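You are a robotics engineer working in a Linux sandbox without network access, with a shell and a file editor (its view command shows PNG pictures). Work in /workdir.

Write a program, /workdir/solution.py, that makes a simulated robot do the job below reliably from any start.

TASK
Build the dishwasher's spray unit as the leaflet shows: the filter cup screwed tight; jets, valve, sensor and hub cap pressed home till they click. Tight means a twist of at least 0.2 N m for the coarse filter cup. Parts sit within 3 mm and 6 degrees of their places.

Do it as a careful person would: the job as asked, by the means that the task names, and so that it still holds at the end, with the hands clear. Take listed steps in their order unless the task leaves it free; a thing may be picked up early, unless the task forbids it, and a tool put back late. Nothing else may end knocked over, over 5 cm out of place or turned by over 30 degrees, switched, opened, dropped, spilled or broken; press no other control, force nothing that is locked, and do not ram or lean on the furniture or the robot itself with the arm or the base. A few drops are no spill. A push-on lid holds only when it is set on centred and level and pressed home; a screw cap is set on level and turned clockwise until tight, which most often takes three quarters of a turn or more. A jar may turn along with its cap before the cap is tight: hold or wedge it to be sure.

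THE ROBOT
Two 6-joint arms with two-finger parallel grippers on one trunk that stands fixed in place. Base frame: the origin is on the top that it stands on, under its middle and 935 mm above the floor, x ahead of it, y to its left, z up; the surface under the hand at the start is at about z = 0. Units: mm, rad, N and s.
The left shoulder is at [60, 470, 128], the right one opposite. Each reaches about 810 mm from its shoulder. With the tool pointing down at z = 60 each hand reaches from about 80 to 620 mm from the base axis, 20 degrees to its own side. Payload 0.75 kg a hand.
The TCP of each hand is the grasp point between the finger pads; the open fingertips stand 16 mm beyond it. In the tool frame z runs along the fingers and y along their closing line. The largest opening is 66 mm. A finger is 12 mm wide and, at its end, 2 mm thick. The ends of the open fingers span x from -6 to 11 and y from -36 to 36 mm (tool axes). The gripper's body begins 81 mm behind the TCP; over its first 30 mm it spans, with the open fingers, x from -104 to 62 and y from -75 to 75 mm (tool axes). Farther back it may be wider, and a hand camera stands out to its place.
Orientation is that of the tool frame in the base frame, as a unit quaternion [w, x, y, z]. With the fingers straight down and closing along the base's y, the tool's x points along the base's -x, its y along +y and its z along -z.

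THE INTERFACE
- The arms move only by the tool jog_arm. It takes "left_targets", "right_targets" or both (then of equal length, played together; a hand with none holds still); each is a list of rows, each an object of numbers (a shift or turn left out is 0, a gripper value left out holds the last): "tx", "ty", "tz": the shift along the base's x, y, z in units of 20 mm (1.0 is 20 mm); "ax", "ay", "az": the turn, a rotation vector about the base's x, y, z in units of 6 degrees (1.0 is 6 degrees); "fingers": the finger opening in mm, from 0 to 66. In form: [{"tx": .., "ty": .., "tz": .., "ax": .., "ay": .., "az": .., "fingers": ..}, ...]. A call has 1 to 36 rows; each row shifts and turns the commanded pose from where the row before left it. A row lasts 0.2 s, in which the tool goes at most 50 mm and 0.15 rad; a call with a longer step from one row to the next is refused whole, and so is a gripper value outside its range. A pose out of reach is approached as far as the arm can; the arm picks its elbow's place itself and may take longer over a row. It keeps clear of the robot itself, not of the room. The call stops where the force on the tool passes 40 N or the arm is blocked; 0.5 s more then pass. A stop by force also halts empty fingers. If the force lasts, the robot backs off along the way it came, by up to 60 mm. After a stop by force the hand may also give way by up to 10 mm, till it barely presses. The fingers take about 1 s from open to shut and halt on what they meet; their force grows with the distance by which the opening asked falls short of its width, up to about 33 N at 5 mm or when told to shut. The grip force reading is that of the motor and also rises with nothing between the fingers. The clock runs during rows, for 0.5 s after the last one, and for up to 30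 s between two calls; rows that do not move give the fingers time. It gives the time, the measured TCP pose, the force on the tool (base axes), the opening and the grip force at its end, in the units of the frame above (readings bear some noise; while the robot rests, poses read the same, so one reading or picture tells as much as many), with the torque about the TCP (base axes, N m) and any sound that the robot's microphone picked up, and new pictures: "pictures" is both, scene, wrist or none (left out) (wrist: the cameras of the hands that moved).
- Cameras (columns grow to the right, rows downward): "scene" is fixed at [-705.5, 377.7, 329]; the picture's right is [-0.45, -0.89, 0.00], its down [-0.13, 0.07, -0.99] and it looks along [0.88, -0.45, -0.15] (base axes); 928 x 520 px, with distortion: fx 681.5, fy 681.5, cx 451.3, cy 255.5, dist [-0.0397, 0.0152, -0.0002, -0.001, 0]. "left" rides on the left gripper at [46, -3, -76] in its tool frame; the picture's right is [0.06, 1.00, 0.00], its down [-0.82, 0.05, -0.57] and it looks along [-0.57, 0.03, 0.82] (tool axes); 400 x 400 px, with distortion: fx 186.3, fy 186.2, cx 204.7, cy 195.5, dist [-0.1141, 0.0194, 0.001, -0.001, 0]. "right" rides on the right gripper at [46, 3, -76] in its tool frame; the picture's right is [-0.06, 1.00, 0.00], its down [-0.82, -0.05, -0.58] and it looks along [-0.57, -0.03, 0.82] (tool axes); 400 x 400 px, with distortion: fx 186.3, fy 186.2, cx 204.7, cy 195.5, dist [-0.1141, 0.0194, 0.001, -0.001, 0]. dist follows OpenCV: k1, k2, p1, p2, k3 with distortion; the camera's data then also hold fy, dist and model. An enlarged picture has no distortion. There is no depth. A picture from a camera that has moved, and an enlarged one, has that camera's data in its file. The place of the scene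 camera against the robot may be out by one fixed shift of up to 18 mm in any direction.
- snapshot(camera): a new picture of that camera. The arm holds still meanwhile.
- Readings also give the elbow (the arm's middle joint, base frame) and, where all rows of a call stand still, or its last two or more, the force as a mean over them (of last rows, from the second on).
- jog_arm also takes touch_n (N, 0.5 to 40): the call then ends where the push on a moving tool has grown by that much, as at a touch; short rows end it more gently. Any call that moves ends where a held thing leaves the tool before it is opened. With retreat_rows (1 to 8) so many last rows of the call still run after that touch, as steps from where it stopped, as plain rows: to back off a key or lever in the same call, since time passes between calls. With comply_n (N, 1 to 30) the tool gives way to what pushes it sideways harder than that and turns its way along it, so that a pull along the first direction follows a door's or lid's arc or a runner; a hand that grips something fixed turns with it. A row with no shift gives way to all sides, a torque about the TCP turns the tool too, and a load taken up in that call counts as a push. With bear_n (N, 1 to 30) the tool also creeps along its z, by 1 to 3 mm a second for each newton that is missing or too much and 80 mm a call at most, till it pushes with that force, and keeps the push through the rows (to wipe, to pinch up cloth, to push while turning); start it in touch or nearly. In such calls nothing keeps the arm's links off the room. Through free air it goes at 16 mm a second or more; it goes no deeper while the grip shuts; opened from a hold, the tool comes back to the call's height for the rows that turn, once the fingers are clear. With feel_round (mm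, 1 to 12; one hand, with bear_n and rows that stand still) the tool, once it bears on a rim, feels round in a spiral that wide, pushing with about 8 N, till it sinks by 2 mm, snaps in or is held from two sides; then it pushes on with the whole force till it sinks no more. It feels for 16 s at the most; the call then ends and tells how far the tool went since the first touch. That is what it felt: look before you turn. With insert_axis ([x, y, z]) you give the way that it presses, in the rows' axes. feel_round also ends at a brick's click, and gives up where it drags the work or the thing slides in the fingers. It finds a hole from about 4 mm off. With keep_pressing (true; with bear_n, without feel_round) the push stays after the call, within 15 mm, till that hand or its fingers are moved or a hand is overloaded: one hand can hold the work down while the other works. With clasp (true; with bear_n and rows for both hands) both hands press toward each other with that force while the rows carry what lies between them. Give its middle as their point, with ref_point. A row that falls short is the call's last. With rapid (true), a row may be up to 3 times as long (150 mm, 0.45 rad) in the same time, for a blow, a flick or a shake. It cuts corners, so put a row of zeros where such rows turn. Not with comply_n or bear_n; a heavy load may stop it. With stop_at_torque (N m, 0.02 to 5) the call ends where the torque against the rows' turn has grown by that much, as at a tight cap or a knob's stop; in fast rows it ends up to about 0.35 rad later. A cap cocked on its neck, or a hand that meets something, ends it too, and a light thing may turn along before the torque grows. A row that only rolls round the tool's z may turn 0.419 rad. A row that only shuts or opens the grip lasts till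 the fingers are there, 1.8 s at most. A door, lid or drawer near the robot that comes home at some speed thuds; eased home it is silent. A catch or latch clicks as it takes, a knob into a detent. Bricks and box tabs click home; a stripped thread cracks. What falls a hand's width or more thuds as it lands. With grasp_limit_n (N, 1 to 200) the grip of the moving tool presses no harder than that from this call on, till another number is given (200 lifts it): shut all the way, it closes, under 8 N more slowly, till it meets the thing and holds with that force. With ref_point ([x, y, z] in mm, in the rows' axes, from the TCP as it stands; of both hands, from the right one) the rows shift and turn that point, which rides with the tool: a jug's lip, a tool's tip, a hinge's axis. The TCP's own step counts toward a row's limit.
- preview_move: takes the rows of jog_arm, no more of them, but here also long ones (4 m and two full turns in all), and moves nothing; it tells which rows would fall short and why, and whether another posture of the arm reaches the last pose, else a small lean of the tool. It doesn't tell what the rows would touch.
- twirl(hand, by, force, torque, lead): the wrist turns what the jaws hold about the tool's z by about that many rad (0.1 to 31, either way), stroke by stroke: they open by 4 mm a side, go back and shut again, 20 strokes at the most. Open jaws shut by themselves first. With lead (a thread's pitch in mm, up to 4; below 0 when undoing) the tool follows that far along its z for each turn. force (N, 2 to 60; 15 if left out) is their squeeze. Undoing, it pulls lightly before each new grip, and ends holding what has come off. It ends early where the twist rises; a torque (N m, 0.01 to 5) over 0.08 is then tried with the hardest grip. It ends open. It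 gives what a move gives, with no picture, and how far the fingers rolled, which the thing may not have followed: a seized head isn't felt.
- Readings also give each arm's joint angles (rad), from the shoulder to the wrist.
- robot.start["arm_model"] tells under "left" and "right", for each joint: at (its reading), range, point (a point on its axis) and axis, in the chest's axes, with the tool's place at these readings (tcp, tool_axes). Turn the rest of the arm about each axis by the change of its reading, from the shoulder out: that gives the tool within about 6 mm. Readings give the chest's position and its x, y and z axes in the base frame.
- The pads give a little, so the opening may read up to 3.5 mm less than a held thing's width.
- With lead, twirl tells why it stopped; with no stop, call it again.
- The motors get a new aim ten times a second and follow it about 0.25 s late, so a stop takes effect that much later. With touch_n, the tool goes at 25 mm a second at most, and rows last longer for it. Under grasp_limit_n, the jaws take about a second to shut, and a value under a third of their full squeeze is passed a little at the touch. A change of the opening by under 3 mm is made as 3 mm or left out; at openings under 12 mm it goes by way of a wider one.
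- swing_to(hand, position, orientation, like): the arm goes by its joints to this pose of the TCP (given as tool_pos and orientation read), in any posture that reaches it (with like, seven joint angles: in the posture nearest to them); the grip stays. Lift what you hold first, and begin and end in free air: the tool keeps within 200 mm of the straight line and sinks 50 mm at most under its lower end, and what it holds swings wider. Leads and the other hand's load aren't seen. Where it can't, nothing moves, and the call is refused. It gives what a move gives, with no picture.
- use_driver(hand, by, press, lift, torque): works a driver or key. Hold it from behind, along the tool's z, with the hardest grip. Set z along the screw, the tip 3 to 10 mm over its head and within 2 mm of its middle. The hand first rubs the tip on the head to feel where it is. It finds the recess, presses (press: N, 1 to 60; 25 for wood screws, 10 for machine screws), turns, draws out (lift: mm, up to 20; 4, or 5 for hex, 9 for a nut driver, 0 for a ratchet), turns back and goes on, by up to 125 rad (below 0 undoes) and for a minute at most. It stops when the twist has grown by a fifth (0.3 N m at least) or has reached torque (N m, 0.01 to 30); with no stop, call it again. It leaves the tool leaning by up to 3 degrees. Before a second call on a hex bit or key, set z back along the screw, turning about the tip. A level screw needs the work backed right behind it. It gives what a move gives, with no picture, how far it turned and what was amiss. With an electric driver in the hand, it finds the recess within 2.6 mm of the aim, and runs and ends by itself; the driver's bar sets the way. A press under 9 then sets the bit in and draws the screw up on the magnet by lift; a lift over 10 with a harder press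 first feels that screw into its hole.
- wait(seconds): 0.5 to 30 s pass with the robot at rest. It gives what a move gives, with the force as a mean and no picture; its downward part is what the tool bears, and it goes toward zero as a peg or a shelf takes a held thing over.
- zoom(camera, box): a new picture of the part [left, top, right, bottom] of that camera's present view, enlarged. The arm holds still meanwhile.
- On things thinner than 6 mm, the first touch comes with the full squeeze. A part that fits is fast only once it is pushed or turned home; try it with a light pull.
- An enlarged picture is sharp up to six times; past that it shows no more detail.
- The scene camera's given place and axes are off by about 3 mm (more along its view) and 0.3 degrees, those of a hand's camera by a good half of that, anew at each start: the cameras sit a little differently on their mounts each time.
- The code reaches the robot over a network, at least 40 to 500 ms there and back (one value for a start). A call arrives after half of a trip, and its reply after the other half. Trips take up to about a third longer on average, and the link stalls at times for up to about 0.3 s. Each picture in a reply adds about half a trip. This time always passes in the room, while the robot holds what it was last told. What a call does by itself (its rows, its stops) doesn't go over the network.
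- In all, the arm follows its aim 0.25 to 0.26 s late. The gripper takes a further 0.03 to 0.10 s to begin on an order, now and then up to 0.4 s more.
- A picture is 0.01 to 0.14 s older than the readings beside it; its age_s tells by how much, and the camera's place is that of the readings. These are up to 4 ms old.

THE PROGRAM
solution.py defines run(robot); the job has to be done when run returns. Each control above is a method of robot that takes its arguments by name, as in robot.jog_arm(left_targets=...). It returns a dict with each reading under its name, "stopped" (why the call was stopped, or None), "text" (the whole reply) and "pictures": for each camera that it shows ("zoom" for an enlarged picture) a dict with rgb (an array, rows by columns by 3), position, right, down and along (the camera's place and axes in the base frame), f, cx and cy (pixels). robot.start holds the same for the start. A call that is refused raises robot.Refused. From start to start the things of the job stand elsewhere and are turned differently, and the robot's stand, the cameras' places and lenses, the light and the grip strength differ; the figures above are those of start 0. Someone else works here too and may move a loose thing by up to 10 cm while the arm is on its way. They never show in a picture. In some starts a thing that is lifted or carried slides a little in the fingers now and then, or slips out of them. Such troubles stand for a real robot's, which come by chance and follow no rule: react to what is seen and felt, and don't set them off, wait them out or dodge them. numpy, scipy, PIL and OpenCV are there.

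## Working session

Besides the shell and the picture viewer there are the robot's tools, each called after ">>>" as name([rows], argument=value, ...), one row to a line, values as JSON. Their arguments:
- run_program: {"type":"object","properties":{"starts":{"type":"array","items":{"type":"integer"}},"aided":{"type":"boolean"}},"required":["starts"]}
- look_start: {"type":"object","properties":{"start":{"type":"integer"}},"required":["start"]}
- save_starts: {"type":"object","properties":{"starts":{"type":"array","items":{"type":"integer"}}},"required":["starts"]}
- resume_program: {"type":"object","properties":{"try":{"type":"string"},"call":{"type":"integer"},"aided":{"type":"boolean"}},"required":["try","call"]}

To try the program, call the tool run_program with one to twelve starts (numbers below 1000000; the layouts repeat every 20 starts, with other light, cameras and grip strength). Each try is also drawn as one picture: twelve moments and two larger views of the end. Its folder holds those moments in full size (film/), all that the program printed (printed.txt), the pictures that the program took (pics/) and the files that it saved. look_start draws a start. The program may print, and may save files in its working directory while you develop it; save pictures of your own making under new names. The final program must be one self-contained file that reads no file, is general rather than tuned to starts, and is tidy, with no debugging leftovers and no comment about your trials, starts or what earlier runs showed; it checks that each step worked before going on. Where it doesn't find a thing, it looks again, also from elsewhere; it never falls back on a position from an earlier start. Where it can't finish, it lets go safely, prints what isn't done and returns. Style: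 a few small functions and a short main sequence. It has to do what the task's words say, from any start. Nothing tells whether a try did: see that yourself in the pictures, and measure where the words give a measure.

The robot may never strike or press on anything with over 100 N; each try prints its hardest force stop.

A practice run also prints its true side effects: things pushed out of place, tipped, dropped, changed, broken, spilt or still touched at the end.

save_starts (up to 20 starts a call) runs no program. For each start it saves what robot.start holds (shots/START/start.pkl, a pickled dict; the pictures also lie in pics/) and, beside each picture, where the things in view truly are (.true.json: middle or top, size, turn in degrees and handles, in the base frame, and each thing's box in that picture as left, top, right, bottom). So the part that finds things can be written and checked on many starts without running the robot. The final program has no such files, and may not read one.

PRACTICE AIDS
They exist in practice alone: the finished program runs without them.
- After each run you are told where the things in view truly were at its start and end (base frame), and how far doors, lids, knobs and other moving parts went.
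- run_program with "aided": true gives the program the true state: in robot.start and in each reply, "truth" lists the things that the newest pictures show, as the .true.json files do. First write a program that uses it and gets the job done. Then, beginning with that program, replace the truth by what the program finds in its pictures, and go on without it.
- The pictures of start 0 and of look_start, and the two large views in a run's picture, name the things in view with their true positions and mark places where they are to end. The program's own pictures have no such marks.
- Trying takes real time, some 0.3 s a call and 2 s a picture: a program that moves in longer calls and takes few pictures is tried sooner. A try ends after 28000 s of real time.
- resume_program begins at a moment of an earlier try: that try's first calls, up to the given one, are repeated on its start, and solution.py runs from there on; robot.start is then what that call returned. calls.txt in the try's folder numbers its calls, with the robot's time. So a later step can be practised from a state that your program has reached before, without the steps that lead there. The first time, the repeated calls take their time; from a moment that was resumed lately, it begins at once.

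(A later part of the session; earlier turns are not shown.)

>>> resume_program(try="028_start47", call=603)

```text
start 47: the program ran to its end; ended at 1117 s after 40 calls; force stops 0; side effects: none; picture: runs/029_start47/film.png
truly, at the start (base frame, mm): dishwasher sump middle [291.0, -112.0, 67.0], turned -89.0 degrees; fine filter tube middle [320.0, -272.0, 23.0], turned 104.0 degrees; flat strainer middle [423.0, -473.0, 10.0], turned -94.0 degrees; hub seal middle [357.0, 60.0, 4.0], turned -21.0 degrees; bearing ring middle [235.0, -466.0, 5.0], turned -100.0 degrees; bare spray arm middle [495.0, -205.0, 9.0], turned -91.0 degrees; thrust ring middle [412.0, -265.0, 4.0], turned -80.0 degrees; drain check valve middle [229.0, 87.0, 12.0], turned -96.0 degrees; water sensor middle [293.0, 100.0, 10.0], turned -64.0 degrees; coarse filter cup middle [226.0, -375.0, 26.0], turned 163.0 degrees; wash jet middle [98.0, -76.0, 7.0], turned 136.0 degrees; wash jet middle [314.0, 249.0, 7.0], turned -175.0 degrees; wash jet middle [300.0, 56.0, 7.0], turned 162.0 degrees; drive jet middle [379.0, 144.0, 7.0], turned -127.0 degrees; wash jet middle [322.0, 206.0, 7.0], turned -61.0 degrees; wash jet middle [324.0, 154.0, 7.0], turned 90.0 degrees
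truly, at the end (base frame, mm): dishwasher sump middle [291.0, -112.0, 67.0], turned -89.0 degrees; fine filter tube middle [295.0, -170.0, 35.0], turned 107.0 degrees; flat strainer middle [294.0, -130.0, 55.0], turned -89.0 degrees; hub seal middle [294.0, -87.0, 86.0], turned 137.0 degrees; bearing ring middle [294.0, -87.0, 95.0], turned -31.0 degrees; bare spray arm middle [294.0, -87.0, 109.0], turned 92.0 degrees; thrust ring middle [294.0, -87.0, 122.0], turned -35.0 degrees; drain check valve middle [257.0, -24.0, 57.0], turned -99.0 degrees; water sensor middle [339.0, -23.0, 59.0], turned 177.0 degrees; coarse filter cup middle [295.0, -169.0, 47.0], turned 86.0 degrees; wash jet middle [299.0, -174.0, 123.0], turned 5.0 degrees; wash jet middle [314.0, 249.0, 7.0], turned -175.0 degrees; wash jet middle [207.0, 224.0, 7.0], turned 0.0 degrees; drive jet middle [255.0, 177.0, 7.0], turned -59.0 degrees; wash jet middle [322.0, 206.0, 7.0], turned -61.0 degrees; wash jet middle [324.0, 154.0, 7.0], turned 90.0 degrees
The spray unit is built.
```

```bash
cd /workdir && ./rg 029_start47 600 660 | cut -c1-190 | head -60
```

```text
603 === step cpu 1
606 see spray arm 0.75 142 [0.9 1.2 -2 -0.4 0.3 -0.1]
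607 close spray arm 0.86 196 [0.3 0.4 1.5 0.1 0 0.1]
610 prop left [0.6 -1 0.2 -0.3 -0.2 0.1]
612 see spray arm 0.71 105 [0.8 1.6 -0.4 1.1 0.5 0.4]
613 close spray arm 0.66 201 [-0.3 0.8 0.7 -0.1 0 0 ]
617 squeezed 19.50 [0.2 -0.5 -8.7 -0.1 -0.1 -0.1] slant 0.00 hinge 0.39
623 above [-0.2 -0.2 -0.5 0 0.1 0 ]
624 lower 1.30 [0.7 0 1.7 -0.1 -0.1 0.1] [1.4, 1.7, 0.1]
625 push 3 [0.8 0.3 1.7 0 -0.1 0 ] [1.9, 2.3, 0.5] [0 0 0.1] [-0.3, 1.2, -0.3]
626 push 6 [0.9 0.3 1.4 0 -0.2 0.1] [0.6, 0.0, 2.1] [0.3 -0.7 -1.5] [1.5, -3.1, 0.4]
627 push 9 [0.2 -0.3 1 -0.2 0 0.1] [1.4, 1.1, 4.5] [-1.1 0 -2.1] [-0.6, -0.8, 2.2]
628 push 12 [0.4 -0.1 0.6 -0.1 -0.1 0.1] [0.2, 0.9, 8.0] [-0.8 0.1 -2 ] [-0.6, 0.4, 3.6]
629 push 15 [0.6 0 0.7 -0.1 -0.1 0.1] [-1.2, -0.7, 10.8] [-0.4 0 -1.9] [3.0, -4.0, 8.0]
630 push 18 [0.7 0 0.4 -0.1 -0.1 0.1] [1.1, 1.7, 15.5] [-0.4 0 -1.6] [-0.3, 0.8, 7.3]
631 push 21 [0.4 -0.3 -0.1 -0.1 -0.1 0.1] [1.8, 1.9, 18.3] [-0.7 -0.1 -1.1] [0.0, -1.2, 8.3]
632 push 24 [0.4 -0.3 -0.2 -0.1 -0.1 0 ] [2.0, 1.5, 22.1] [-0.6 -0.1 -1.1] [1.2, -0.9, 11.9]
633 push 27 [0.3 -0.4 -0.3 0 0 0 ] [1.2, 0.0, 23.2] [-0.7 -0.2 -1.1] [0.2, -1.3, 13.2]
634 push 30 [0.3 -0.4 -0.4 -0.1 -0.1 0 ] [0.9, 0.8, 29.1] [-0.3 -0.2 -1.1] [1.6, -4.0, 16.2]
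635 push 33 [0.4 -0.4 -0.6 -0.1 -0.1 0 ] [2.9, 2.6, 33.2] [-0.5 -0.2 -1.1] [-1.8, 0.1, 16.1]
636 push 36 [0.2 -0.3 -0.8 0 -0.1 0 ] [1.2, 1.0, 36.1] [-0.6 -0.2 -0.9] [1.7, -3.1, 19.7]
640 PRESSED wash jet False -0.03 6.80 0.28 91 [-0.6 0 -0.2 1.8 -3.2 -0.2] guide 0.72 110 [-0.3 2.1 -1.3]
640 TROUBLE the wash jet is not home
643 END real 145 cpu 3
```

```bash
cd /workdir && ls runs/029_start47 runs/029_start47/film | head -50; cat tools/show.py; tail -45 runs/029_start47/calls.txt | cut -c1-200
```

```text
runs/029_start47:
calls.pkl
calls.txt
film
film.png
log.txt
pics
printed.txt
s0603.pkl
solution.py
start.pkl
v0606.png
v0607.png
v0612.png
v0613.png
v0640.png

runs/029_start47/film:
00_0s.png
01_39s.png
02_71s.png
03_112s.png
04_202s.png
05_282s.png
06_352s.png
07_488s.png
08_674s.png
09_884s.png
10_987s.png
11_1117s.png
"""show.py RUN n n ... : montage of logged views with their fits -> tmp/a.png"""
import sys,glob,pickle
sys.path.insert(0,'/workdir/tools'); from mont import mont
for f in sorted(glob.glob('/workdir/src/[a-w]_*.py')): exec(compile(open(f).read(),f,'exec'))
np.set_printoptions(precision=2,suppress=True,linewidth=200)
SH={s.name:s for s in list(globals().values()) if isinstance(s,Shape)}
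def rundir(r): return sorted(glob.glob('/workdir/runs/%s'%r) or glob.glob('/workdir/runs/*_start%s'%r))[-1]
_C={}
def calls(d):
    if d not in _C: _C[d]=pickle.load(open(d+'/calls.pkl','rb'))
    return _C[d]
def getview(d,n):
    w=calls(d)[n-1][2]['view']; p=dict(w['pic']); p['rgb']=cv2.imread(d+'/v%04d.png'%n)[...,::-1]
    v=View(p,w['camera'],[put(w['tool'],b) for b in finger_blinds(w['op'])]); v.tool=w['tool']; v.w=w; v.raw=p['rgb']; v.source=(p,w['q'],w['op']); return v
def draw(view,things,k=1,others=()):
    im=cv2.resize(np.ascontiguousarray(view.raw[...,::-1]),None,fx=k,fy=k,interpolation=cv2.INTER_CUBIC)
    for t in things:
        P,N,_=edges(view,t,others)
        for u in (view.pixels(put(t.pose,P))+.5)*k-.5: cv2.circle(im,tuple((u*16).round().astype(int).tolist()),8,(255,0,255),-1,cv2.LINE_AA,4)
    return im
if __name__=='__main__':
    ims=[];lab=[];k=1
    for a in sys.argv[1:]:
        if a.startswith('k='): k=float(a[2:]); continue
        if a.endswith(':'): d=rundir(a[:-1]); continue
        lo,hi=(a.split('-')*2)[:2]
        for n in range(int(lo),min(int(hi),len(calls(d)))+1):
            if 'view' not in calls(d)[n-1][2]: continue
            v=getview(d,n); best={}
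            for f in v.w['fits']:
                key=(f[0],tuple((f[4][:3,3]/40).round()))
                if key not in best or f[5]>=best[key][5]-.02 or f is v.w['fits'][-1]: best[key]=f
            ims.append(draw(v,[Thing(SH[f[0]],f[4]) for f in best.values() if f[5]>.3 or len(best)<4],k,[Thing(SH[a],b) for f in v.w['fits'][-1:] for a,b in f[7]])); lab.append('%s:%d '%(d.split('start')[-1],n)+' '.join('%.2f'%f[5] for f in list(best.values())[:5]))
    cv2.imwrite('/workdir/tmp/a.png',mont(ims,min(len(ims),int(4.01/k)),labels=lab))
599 1044.9 s zoom
600 1046.1 s jog_arm
601 1048.8 s jog_arm
602 1051.8 s jog_arm
603 1051.9 s zoom
604 1055.7 s jog_arm
605 1057.5 s jog_arm
606 1057.6 s snapshot
607 1057.8 s zoom
608 1059.2 s jog_arm
609 1061.8 s jog_arm
610 1064.3 s jog_arm
611 1067.4 s jog_arm
612 1067.5 s snapshot
613 1067.7 s zoom
614 1070.3 s jog_arm
615 1071.7 s jog_arm
616 1074.5 s jog_arm
617 1075.7 s jog_arm
618 1076.6 s jog_arm
619 1079.4 s jog_arm
620 1080.4 s jog_arm
621 1081.9 s jog_arm
622 1083.3 s jog_arm
623 1084.7 s jog_arm
624 1087.3 s jog_arm
625 1088.5 s jog_arm
626 1089.7 s jog_arm
627 1090.9 s jog_arm
628 1092.0 s jog_arm
629 1093.2 s jog_arm
630 1094.4 s jog_arm
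631 1095.6 s jog_arm
632 1096.8 s jog_arm
633 1098.0 s jog_arm
634 1099.2 s jog_arm
635 1100.4 s jog_arm
636 1101.6 s jog_arm
637 1103.0 s jog_arm
638 1105.4 s jog_arm
639 1108.3 s jog_arm
640 1108.4 s zoom
641 1109.8 s jog_arm
642 1112.9 s jog_arm
643 1116.5 s jog_arm
```

```bash
cd /workdir && python3 - <<'E'
import cv2,numpy as np
ims=[cv2.imread(p) for p in ['runs/028_start47/v0583.png','runs/028_start47/v0597.png','runs/028_start47/v0603.png','runs/029_start47/v0612.png','runs/029_start47/v0613.png','runs/029_start47/v0640.png']]
ims=[cv2.resize(i,(500,500)) if i is not None else np.zeros((500,500,3),np.uint8) for i in ims]
cv2.imwrite('tmp/a.png',np.vstack([np.hstack(ims[:3]),np.hstack(ims[3:])]))
E
ls runs/028_start47/v05[6-9]*
```

```text
runs/028_start47/v0566.png
runs/028_start47/v0569.png
runs/028_start47/v0570.png
runs/028_start47/v0577.png
runs/028_start47/v0578.png
runs/028_start47/v0579.png
runs/028_start47/v0597.png
runs/028_start47/v0598.png
runs/028_start47/v0599.png[ WARN:0@0.010] global loadsave.cpp:275 findDecoder imread_('runs/028_start47/v0583.png'): can't open/read file: check file path/integrity
```

View /workdir/tmp/a.png

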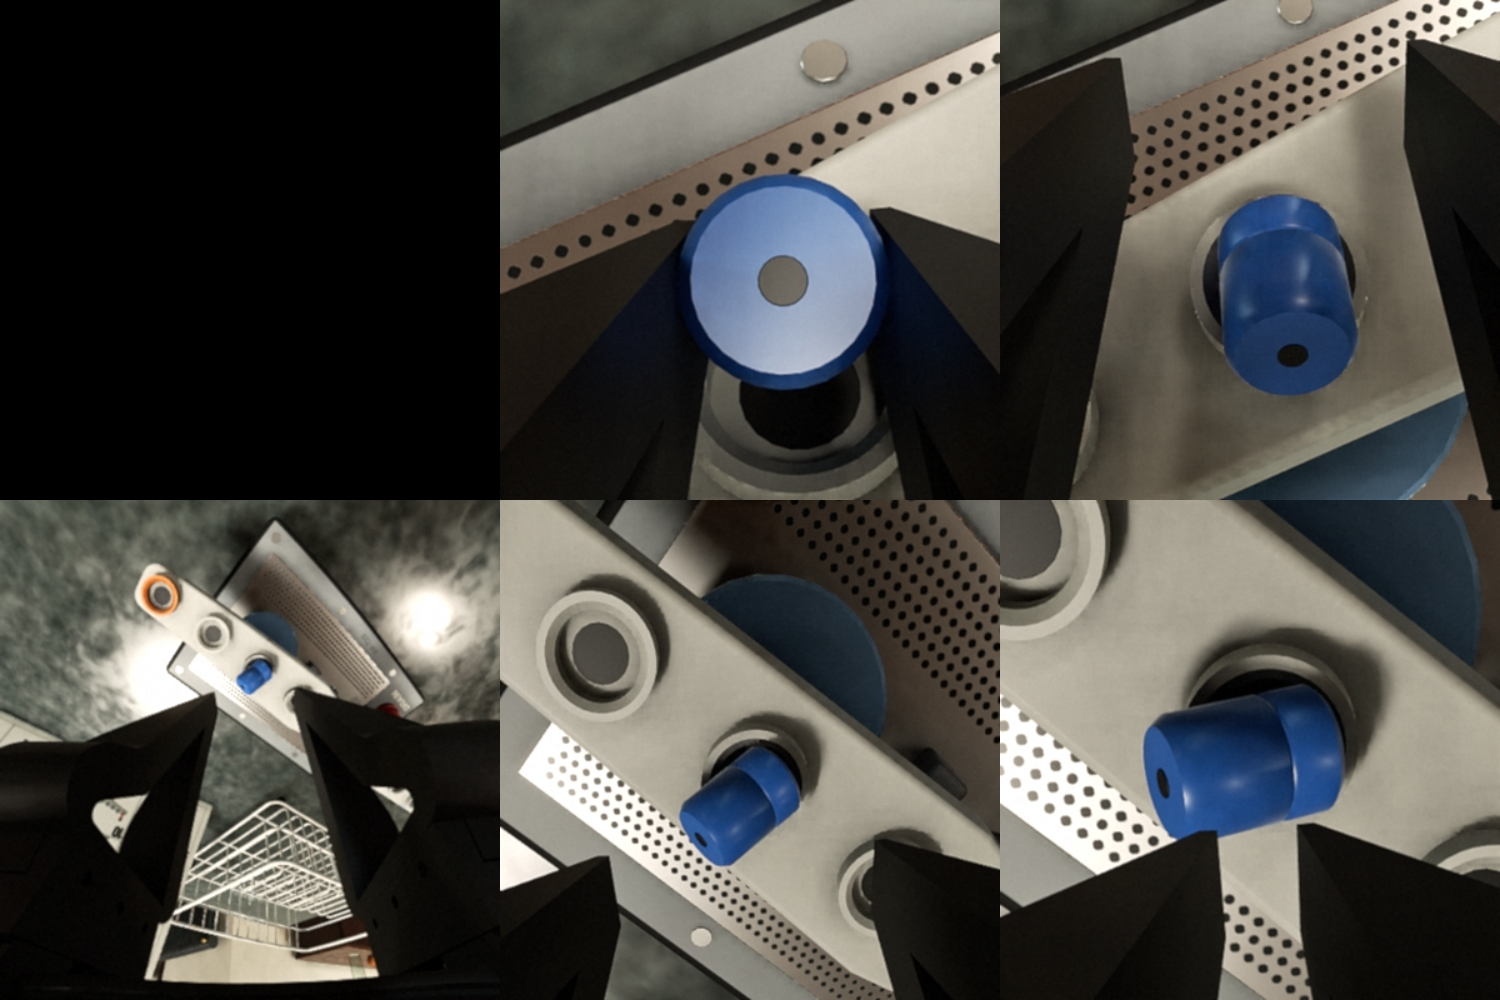

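```bash
cd /workdir && cat tools/pushes.py; python3 tools/pushes.py '028*' jet | cut -c1-200 | head -110
```

```text
"""pushes.py GLOB [name]: one line per press"""
import sys,glob,re
for d in sorted(glob.glob('/workdir/runs/'+sys.argv[1])):
    cur=[]
    for l in open(d+'/log.txt'):
        w=l.replace('[',' ').replace(']',' ').replace(',',' ').split()
        if len(w)<3: continue
        if w[2]=='above': cur+=['|a(%s,%s)'%(w[3],w[4])]
        if w[2]=='lower': cur+=['l(%s,%s)%s'%(w[4],w[5],w[6])]
        if w[2]=='push': cur+=['%s:%s'%(w[3],w[6])]; last=w[4:6]
        if w[2] in('FITTED','PRESSED','TROUBLE'):
            if any(':' in c for c in cur) and (len(sys.argv)<3 or re.search(sys.argv[2],l)):
                t=re.search(r'\[(.*?)\]',l); t=t.group(1).split() if t else [0]*6
                print(d.split('start')[-1],w[0],w[2][0],w[3],' '.join(cur),'end(%s,%s)'%tuple(last),'True' in l,'tilt %.1f'%((float(t[3])**2+float(t[4])**2)**.5))
            cur=[]
36 492 F wash |a(0.3,-0.1) l(0.6,-0.5)2. 3:1.2 6:0.3 9:0.2 12:0.1 15:-0.2 18:-0.3 21:-0.4 24:-1.3 end(1.3,0.3) True tilt 1.7
36 544 F wash |a(-0.3,0.3) l(-0.3,-0.8)3. 3:1.9 6:0.8 9:-1.5 9:-1.7 12:-1.9 15:-2.7 end(-1.,0.) True tilt 2.8
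36 580 F wash |a(0.4,-0.1) l(0.2,-0.7)2.7 3:1.8 6:-0.4 6:-0.4 9:-0.7 12:-1. 15:-1.1 18:-1.9 end(-0.,0.5) True tilt 2.8
36 629 F wash |a(0.1,-0.2) l(0.4,-0.1)1.9 3:1.6 6:0.4 9:-0.5 12:-1. 15:-1.1 18:-1.6 21:-2.6 end(1.7,-0.4) True tilt 2.3
36 663 F wash |a(-0.,0.) l(0.7,0.2)2.2 3:1.4 6:-0.1 9:-0.4 12:-0.5 15:-0.6 18:-1.4 end(0.8,0.8) True tilt 2.5
36 718 F wash |a(-0.2,0.4) l(-0.7,-0.2)2.6 3:2.1 6:0.5 9:-0.3 12:-1.7 15:-2.2 18:-2.3 21:-3.4 end(1.1,0.1) True tilt 2.3
36 750 F drive |a(0.1,0.1) l(-0.4,0.)3.6 3:2.4 6:0.7 9:-0.7 12:-1.7 15:-2.7 end(0.4,-0.1) True tilt 2.8
36 801 F drive |a(0.3,0.4) l(0.1,-0.)2.4 3:2.3 6:0.3 6:0.1 9:0.2 12:0.1 15:-0.1 18:-1.1 end(2.1,-0.2) True tilt 2.5
37 479 F wash |a(-0.4,0.1) l(-0.4,0.2)3.3 3:2.6 6:2.2 9:0.1 9:-0.2 12:-0.6 15:-0.7 18:-0.8 21:-1.3 end(0.3,-0.) True tilt 2.4
37 534 F wash |a(0.1,-0.3) l(0.3,-0.9)0.7 3:-0.1 6:-0.4 9:-0.5 12:-0.5 15:-0.5 18:-0.6 21:-1.5 end(-0.1,0.3) True tilt 7.5
37 587 F wash |a(0.,0.2) l(0.,-0.3)2.2 3:2.1 6:-0.7 6:-1.5 9:-1.8 12:-1.9 15:-2. 18:-2.4 21:-3.4 end(-0.7,0.1) True tilt 2.7
37 640 F wash |a(-0.1,-0.3) l(-0.4,0.2)3.2 3:3.1 6:1.1 9:0.4 12:0.1 15:-0.5 end(1.5,0.7) True tilt 1.9
37 712 T the |a(0.,-0.) l(-0.7,-0.6)2.4 3:2.1 6:2.1 9:2. 12:1.9 15:1.7 18:1.6 21:1.5 24:0.4 27:-0.7 30:-0.8 33:-5.6 end(2.4,-0.7) False tilt 0.0
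37 759 F wash |a(0.,-0.2) l(0.3,-0.6)2.5 3:1.1 6:0.1 9:-0.5 12:-0.8 15:-1.1 18:-2.2 end(-0.5,-0.6) True tilt 2.3
37 814 F wash |a(-0.7,0.2) l(0.2,0.3)1.8 3:1.3 6:0.4 9:-0.8 12:-1. 15:-1.2 18:-2.3 end(-0.1,0.2) True tilt 2.8
37 868 F drive |a(-0.2,-0.1) l(0.5,0.2)0.6 3:-0.1 6:-0.6 9:-1.2 12:-1.7 15:-3.2 18:-4. end(2.,0.7) True tilt 1.1
37 921 F drive |a(-0.,0.7) l(-0.1,0.4)1.1 3:0.6 6:0.1 9:0. 12:-0.1 15:0.1 18:0.5 21:-0.3 end(-0.4,-0.6) True tilt 1.3
38 553 F wash |a(0.,0.4) l(0.4,-0.5)1.1 3:1.7 6:-0.3 9:-1.3 12:-1.5 15:-1.6 18:-1.9 21:-2.8 end(1.3,-0.2) True tilt 3.5
38 631 F wash |a(-0.3,0.4) l(0.3,0.2)2.2 3:1.4 6:0.5 9:0.2 12:0. 15:-0.6 end(2.2,0.3) True tilt 10.6
38 666 F wash |a(0.1,-0.4) l(0.1,-0.3)1.3 3:-0.5 6:-1.3 9:-1.4 12:-1.5 15:-2.5 end(0.2,0.) True tilt 1.5
38 716 F wash |a(0.1,-0.2) l(0.2,0.6)0.7 3:-0.6 6:-0.9 9:-1.1 12:-1.3 15:-1.4 18:-1.6 21:-2.5 end(0.4,0.) True tilt 1.4
38 763 F wash |a(0.1,0.2) l(-0.2,-0.5)1.3 3:0.5 6:-0.6 9:-0.8 12:-1. 15:-1.7 end(1.5,-0.) True tilt 2.6
38 815 F wash |a(0.1,-0.3) l(-0.2,-0.6)0.9 3:0.3 6:-0.5 9:-0.7 12:-1. 15:-2.7 end(0.,-0.2) True tilt 3.1
38 872 F drive |a(0.4,-0.2) l(-0.,-0.2)1.5 3:0.8 6:-0.1 9:-0.6 12:-1.4 15:-2.5 18:-3.7 end(3.5,0.5) False tilt 2.9
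38 899 P drive |a(0.2,0.1) l(1.4,0.6)1.8 3:1.8 6:1.8 9:1.8 12:1.7 15:1.5 18:1.3 21:1.1 end(-0.2,-0.4) True tilt 2.1
38 933 F drive |a(0.1,0.) l(0.,-1.1)3.5 3:2.9 6:0.4 6:0.2 9:0. 12:-0.3 15:-0.3 18:-0.5 21:-1.1 end(-1.1,-0.7) True tilt 3.5
39 616 F wash |a(0.3,0.1) l(0.3,-0.2)2.4 3:1.5 6:1.1 9:0.8 12:0.7 15:0. 18:-0.9 end(0.8,0.4) True tilt 1.7
39 671 F wash |a(0.5,1.3) l(0.6,0.7)1.8 3:0.6 6:-0.9 9:-1.3 12:-1.3 15:-1.9 end(-1.3,0.1) True tilt 2.1
39 729 F wash |a(0.1,-0.2) l(0.2,0.3)2.8 3:2.5 6:0.4 6:0.1 9:0.2 12:0.1 15:-1.1 18:-2. end(-0.2,-0.8) True tilt 2.6
39 765 F wash |a(0.3,0.9) l(0.3,-0.3)0.4 3:-0.9 6:-1.3 9:-1.3 12:-2.2 end(0.,0.7) True tilt 1.9
39 807 F wash |a(0.1,1.3) l(0.,1.)2.3 3:1.5 6:0.8 9:-0.7 12:-0.9 15:-2. end(0.5,0.9) True tilt 2.8
39 859 F wash |a(-0.2,-0.3) l(-0.1,-1.)2. 3:0.7 6:-0. 9:-0.3 12:-1. end(-0.4,-0.4) True tilt 1.6
39 915 F drive |a(-0.8,1.1) l(-0.,0.7)2. 3:1. 6:-0.3 9:-0.5 12:-0.7 15:-0.9 18:-1.4 end(-0.3,0.5) True tilt 0.2
39 970 F drive |a(-0.1,0.3) l(-0.1,0.3)2.5 3:2.4 6:2.4 9:2.2 12:2.2 15:2.3 18:2.3 21:1.7 end(2.4,0.3) True tilt 1.4
41 601 F wash |a(-0.3,0.) l(0.1,-0.4)2. 3:2.1 6:1.9 9:1.7 12:1.4 15:0.8 end(-0.2,0.9) True tilt 0.5
41 637 F wash |a(-0.4,-1.5) l(-0.1,0.7)2.4 3:1.4 6:1. 9:1. 12:1. 15:0.8 18:-0.3 end(0.2,1.4) True tilt 0.4
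41 674 F wash |a(0.3,-0.3) l(-0.,-0.2)2.2 3:1.4 6:0.6 9:0.4 12:0. 15:-0.8 end(-0.,-1.1) True tilt 7.9
41 732 F wash |a(-0.6,0.) l(-0.3,1.1)0.8 3:0.9 6:0.6 9:0.2 12:-0.2 end(0.1,0.5) True tilt 2.1
41 769 F wash |a(-0.4,-0.3) l(0.2,-0.5)2.1 3:1.8 6:-0.2 9:-0.6 12:-0.7 15:-0.8 18:-1. 21:-1.1 24:-1.9 end(0.3,0.3) True tilt 2.5
41 807 F wash |a(-0.,-0.3) l(0.2,-0.3)3. 3:1.7 6:1.5 9:1.2 12:0.6 15:0.4 end(0.4,-0.) True tilt 1.3
41 864 F drive |a(0.1,0.4) l(0.5,-0.2)3.2 3:2.3 6:0.2 6:0.2 9:-0.3 12:-0.4 15:-0.5 18:-0.6 21:-1.1 end(0.1,3.) True tilt 1.7
41 900 F drive |a(0.2,0.3) l(0.5,-1.5)3.2 3:1.2 3:1. 6:-1. 6:-1.2 9:-2.2 12:-3.1 15:-4.2 end(-0.7,1.5) True tilt 1.9
43 642 F wash |a(0.2,-0.) l(-0.,-0.2)1.2 3:1. 6:-0.9 9:-1.9 12:-2.1 15:-3. end(0.5,0.6) True tilt 1.6
43 676 F wash |a(-0.2,-0.3) l(0.1,0.9)3.1 3:2.7 6:1. 9:-0.4 12:-0.8 15:-0.8 18:-2.3 end(0.1,0.1) True tilt 2.2
43 718 F wash |a(0.4,0.2) l(0.4,-0.)3.5 3:2.3 6:2.1 9:-0.6 9:-0.7 12:-1. 15:-1.2 18:-1.3 21:-2.3 end(-0.6,-0.1) True tilt 2.1
43 753 F wash |a(0.2,0.2) l(-0.1,0.1)0.6 3:0.4 6:0.3 9:-0. 12:-0. 15:-1. end(0.3,-0.2) True tilt 2.2
43 802 F wash |a(0.,-0.) l(0.,0.3)2.1 3:2.2 6:2.1 9:0.3 12:-0.1 15:0.2 18:-0.2 21:-1. end(-0.1,-0.6) True tilt 2.4
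43 868 F wash |a(-0.3,0.2) l(1.2,0.6)1.6 3:-0. 6:-0.5 9:-0.7 12:-0.8 15:-1.2 18:-2.2 end(0.6,0.2) True tilt 1.1
43 902 F drive |a(-0.1,0.3) l(0.8,-0.2)1.7 3:1.3 6:0.6 9:0.3 12:0.3 15:0. 18:-1.1 end(0.7,0.5) True tilt 2.9
43 970 F drive |a(-0.3,-0.1) l(0.7,0.3)2.7 3:1.7 6:0.5 9:0.3 12:-0.1 15:-0.8 end(1.5,0.5) True tilt 0.9
44 545 F wash |a(0.4,-0.2) l(1.3,0.6)2. 3:1.9 6:0.9 9:-0.2 12:-0.5 15:-0.9 18:-1.1 21:-1.6 end(3.2,-0.1) True tilt 2.0
44 584 F wash |a(0.4,0.) l(-0.1,-0.1)1. 3:0.4 6:-1.3 9:-1.8 12:-2.4 15:-2.2 18:-2.8 21:-3.9 end(2.8,0.9) True tilt 1.4
44 636 F wash |a(0.1,0.3) l(0.4,0.6)1.8 3:0.6 6:-0.3 9:-0.4 12:-0.5 15:-0.6 18:-1.6 end(-0.3,0.3) True tilt 3.0
44 679 F wash |a(0.3,0.3) l(0.5,0.4)2.1 3:1.2 6:-1.1 6:-1.3 9:-1.3 12:-1.4 15:-1.5 18:-1.6 21:-1.9 24:-2.8 end(-0.7,-0.) True tilt 1.9
44 721 F wash |a(0.3,0.1) l(-0.1,-0.3)1.2 3:0.8 6:-0.4 9:-0.9 12:-1.2 15:-2.2 end(-0.8,-0.6) True tilt 2.9
44 760 F wash |a(-0.6,0.1) l(-0.4,-1.)2. 3:0.9 6:0.4 9:0.5 12:-0.1 15:-0.2 18:-0.3 21:-0.5 24:-0.6 27:-2.1 end(-1.5,-1.) True tilt 2.0
44 813 F drive |a(0.8,-0.7) l(0.7,-0.7)1.2 3:0.3 6:-0.1 9:-0.3 12:-0.5 15:-0.8 18:-1.7 end(1.2,-0.2) True tilt 2.6
44 867 F drive |a(0.4,-0.) l(-0.,-0.4)2. 3:2.2 6:0.7 9:0.7 12:1.1 15:1.1 18:1. 21:0.8 end(0.3,-0.2) True tilt 1.8
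45 493 F wash |a(0.1,-0.) l(0.3,-0.1)1.4 3:0.9 6:-0.1 9:-0.6 12:-0.8 15:-1. 18:-1.3 21:-1.8 end(0.3,0.7) True tilt 13.7
45 531 F wash |a(-0.6,-0.2) l(-0.8,-0.6)2.7 3:1.8 6:0.9 9:0.2 12:0. 15:-0.1 18:-1.3 end(-0.1,-0.6) True tilt 2.9
45 564 F wash |a(0.1,-0.3) l(-0.7,0.8)1.6 3:1.1 6:-0.3 9:-0.7 12:-1.1 15:-2.3 end(-0.,1.) True tilt 5.3
45 621 F wash |a(0.9,0.) l(0.3,0.2)1.7 3:1.4 6:-1. 6:-1.1 9:-1.4 12:-1.5 15:-1.9 18:-2.7 end(-0.5,0.7) True tilt 8.5
45 677 F wash |a(0.1,-0.5) l(-1.2,-0.2)1.6 3:1. 6:0.3 9:0. 12:-0.2 15:-1. end(-0.9,-0.3) True tilt 2.4
45 733 F wash |a(-0.6,-0.2) l(0.9,0.1)2. 3:1.7 6:0.2 9:-0.1 12:-0. 15:-1.1 18:-1.4 21:-2.1 end(0.1,-1.) True tilt 2.5
45 772 F drive |a(-0.3,-0.1) l(-0.3,0.3)1.9 3:1.5 6:0.5 9:0. 12:-0.5 15:-0.6 18:-1.2 21:-1.9 end(0.7,2.1) True tilt 2.3
45 828 F drive |a(-0.3,-0.) l(-1.1,0.2)2. 3:1.8 6:0.3 9:0.3 12:-0.3 15:-0.4 18:-0.8 21:-1.5 end(-0.5,-0.8) True tilt 1.9
46 700 F wash |a(0.3,0.4) l(0.3,-0.9)1. 3:-0.1 6:-0.4 9:-0.6 12:-1.2 15:-2.1 end(-0.4,0.9) True tilt 3.1
46 741 F wash |a(-0.1,-0.1) l(0.2,-0.5)3.5 3:2.3 6:0.6 9:0.2 12:-1.1 15:-1.5 18:-1.8 21:-2.1 24:-3.1 end(-0.3,1.2) True tilt 2.7
46 782 F wash |a(0.2,-0.1) l(0.2,-1.)1. 3:-0. 6:-0.5 9:-0.8 12:-1.2 15:-1.3 18:-1.4 21:-2.6 end(-0.3,0.3) True tilt 2.7
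46 835 F wash |a(-0.,0.2) l(-0.,0.9)0.9 3:0.1 6:-0.4 9:-0.4 12:-0.7 15:-0.8 18:-0.9 21:-1.7 end(-0.3,0.8) True tilt 2.9
46 889 F wash |a(-0.5,-0.9) l(0.1,-0.9)-0.2 3:-0.2 6:-0.7 9:-0.7 12:-0.8 15:-0.9 18:-0.9 21:-2.1 end(0.5,0.7) True tilt 2.6
46 931 F wash |a(-0.1,-0.2) l(-0.2,0.3)2.5 3:2.4 6:1.7 9:-0.5 9:-1. 12:-1.6 15:-1.9 18:-2.1 21:-2.4 24:-4.3 end(-0.6,1.2) True tilt 2.9
46 967 F drive |a(0.1,-0.) l(-0.3,0.9)1.1 3:1.6 6:1.2 9:0.8 12:0.6 15:-0.8 end(-0.8,1.3) True tilt 2.6
46 1023 F drive |a(0.4,-0.) l(-0.1,-0.5)2.7 3:1.9 6:-0.3 6:-0.5 9:-0.7 12:-0.8 15:-1.7 18:-2.8 end(-2.2,1.8) True tilt 3.0
47 603 F wash |a(0.3,0.4) l(-0.7,-0.2)2.5 3:2.1 6:1.7 9:0.9 12:0.4 15:-0.3 18:-0.7 21:-1.6 24:-2. 27:-2. 30:-5.9 end(5.,-0.2) False tilt 12.9
47 638 P wash |a(-0.4,0.) l(0.6,-0.)1.7 3:1.7 6:1.6 9:1.2 12:1.2 15:0.9 18:0.4 21:-0.2 24:-0.2 27:-0.3 30:-0.4 33:-0.6 end(0.6,1.) False tilt 5.6
47 731 F wash |a(0.1,-0.9) l(0.3,0.)1.6 3:0.2 6:-0.6 9:-0.7 12:-1.7 15:-1.8 18:-2. 21:-2.1 24:-2.4 27:-2.9 30:-3.6 end(-0.7,-0.1) False tilt 2.4
47 764 P wash |a(-0.2,0.1) l(0.5,-1.2)3.4 3:1.3 3:1.2 6:1.1 9:0.8 12:0.8 15:0.6 18:0.7 21:0.4 24:-0.5 end(-0.3,-1.4) True tilt 2.2
47 799 F wash |a(0.2,0.) l(-0.3,0.1)0.4 3:-0. 6:-0.7 9:-1. 12:-1.2 15:-1.4 18:-2.5 end(-0.2,-0.1) True tilt 3.1
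47 834 F wash |a(0.1,0.) l(-0.,0.3)1.6 3:1.1 6:0.4 9:0.2 12:0. 15:-1.2 end(1.3,0.2) True tilt 1.6
47 888 F wash |a(-0.2,-1.1) l(0.1,-0.1)1.2 3:-0.8 3:-1.1 6:-2. 9:-2.2 12:-2.5 15:-3.5 end(0.5,0.3) True tilt 2.6
47 965 F wash |a(0.1,0.8) l(0.,-0.8)2.4 3:1.6 6:-0.6 6:-0.6 9:-1. 12:-1.4 15:-1.7 18:-2.8 end(-0.3,-0.4) True tilt 3.2
47 1004 F drive |a(-0.,-0.2) l(0.7,-0.9)3.4 3:2.9 6:1.9 9:1.5 12:1. 15:0.8 18:0.5 21:0.4 24:-0.2 end(0.7,-0.1) True tilt 2.4
47 1110 F drive |a(0.,0.) l(-0.8,-0.2)2.4 3:2.1 6:1.2 9:0.1 12:-0.7 15:-1.8 end(1.8,-0.2) True tilt 1.4
```

```bash
cd /workdir && for r in runs/028*; do echo -n "$r "; grep -E " grip " $r/log.txt | awk '{printf "%d ", $5}'; echo; done; ./rg 028_start47 555 585 | cut -c1-170
```

```text
runs/028_start36 33 32 33 33 32 55 56 9 32 32 32 32 33 32 32 32 33 33 33 32 32 32 32 32 32 32 
runs/028_start37 32 33 33 32 32 56 56 6 33 32 33 33 32 32 33 33 33 33 32 33 33 33 33 33 33 33 32 33 33 32 32 
runs/028_start38 32 32 32 33 33 33 56 56 8 32 33 32 32 33 33 33 33 33 32 33 33 33 32 33 33 33 33 32 33 33 33 
runs/028_start39 33 33 32 33 33 33 33 56 55 5 33 32 32 32 33 32 33 32 33 32 32 33 33 32 32 33 33 33 33 32 32 
runs/028_start40 31 32 31 32 32 31 56 56 8 
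runs/028_start41 32 32 33 33 33 33 56 56 8 33 32 33 33 32 33 33 32 32 33 32 33 33 32 33 33 33 
runs/028_start42 33 33 33 32 33 32 56 56 7 
runs/028_start43 33 33 32 32 33 56 56 56 6 32 32 32 32 32 32 32 32 32 33 33 33 32 33 32 32 33 33 33 
runs/028_start44 32 31 31 32 32 31 56 55 8 32 32 31 32 31 32 31 31 31 31 31 31 32 31 31 32 32 31 32 
runs/028_start45 32 33 33 32 32 32 56 56 8 33 32 32 33 32 33 33 33 32 32 33 32 32 32 33 32 33 32 
runs/028_start46 33 33 32 32 33 32 56 56 56 8 9 32 32 32 33 32 33 33 32 33 33 33 33 33 32 33 33 32 33 
runs/028_start47 32 32 32 31 32 32 55 55 8 31 32 32 31 31 31 31 31 32 31 31 31 32 32 32 31 31 32 32 32 32 32 
556 FITTED hub cap True 0.79 240 [0.2 -0.1 -1 0.2 -0.3 -0.1] guide 0.42 63 [0.6 2 0.4]
556 === step cpu 90
556 plan wash jet 3.27 (96,-75,-44) > R52 > seat85
558 see wash jet 0.74 128 [0 0 0 0 0 -0.]
558 disc wash jet [2.9] [] facing 0.74 
563 at grasp [1.2 -0.2 0.1 -0.1 0 0 ]
564 grip 12.50 31.60
566 see wash jet 0.72 61
566 in hand [-0.9 0.2 1.7 0 0.7 0.1]
566 disc wash jet [2.9 3 ] [] facing 0.89 
566 plan wash jet 1.84 R51 > seat85
569 see spray arm 0.73 126 [0.3 0.4 -1.6 -0.7 0.4 1.8]
570 close spray arm 0.86 181 [0.3 0.4 1.2 0.1 0 0.1]
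575 prop left [-0.4 -0.1 -0.1 0 0 -0.4]
577 see wash jet 0.67 61
577 in hand [-0.1 0 0 0 0 0 ]
577 disc wash jet [2.9 3 3.8] [] facing 0.89 
578 see spray arm 0.47 109 [-2.1 1.9 0.6 0.8 -0.5 -0.2]
579 close spray arm 0.36 67 [0.2 0.1 -0.2 0 0 0 ]
584 above [0.3 0.4 0.6 0.1 -0.1 0 ]
585 lower 2.30 [-0.7 -0.2 2.5 0.2 0.1 0.1] [-1.9, -0.7, -1.5]
```

```bash
cd /workdir && ./rg 028_start37 670 712 | grep -v push | cut -c1-150 | tail -14; python3 tools/show.py k=1.3 '028_start47:' 578-579 598 '028_start37:' 690-699
```

```text
684 disc wash jet [2.1 2.4] [0.4] facing 0.89 
684 plan wash jet 1.87 R52 > seat50
687 see spray arm 0.67 140 [-0.1 -0.2 -1.5 -0.5 -0.1 -0.2]
688 close spray arm 0.80 155 [0.2 0.4 1.2 0.1 0 0.1]
692 prop left [0 0.1 -1.4 0 -0.1 0 ]
694 see wash jet 0.63 59
694 in hand [-0.2 0 0.3 0 0.1 0.1]
694 disc wash jet [2.1 2.4 3.5] [0.4] facing 0.89 
695 see spray arm 0.48 83 [-1.9 -0.5 1 1.1 0.1 0.3]
696 close spray arm 0.32 76 [-0.1 0.4 -0.2 0 0 0 ]
698 above [0 0 0.7 0.1 -0.1 0 ]
699 lower 2.30 [-0.7 -0.6 2.4 -0.2 0 -0.1] [-0.8, -0.9, -0.5]
712 see wash jet 0.24 62
712 TROUBLE the wash jet is not as it was in the fingers
```

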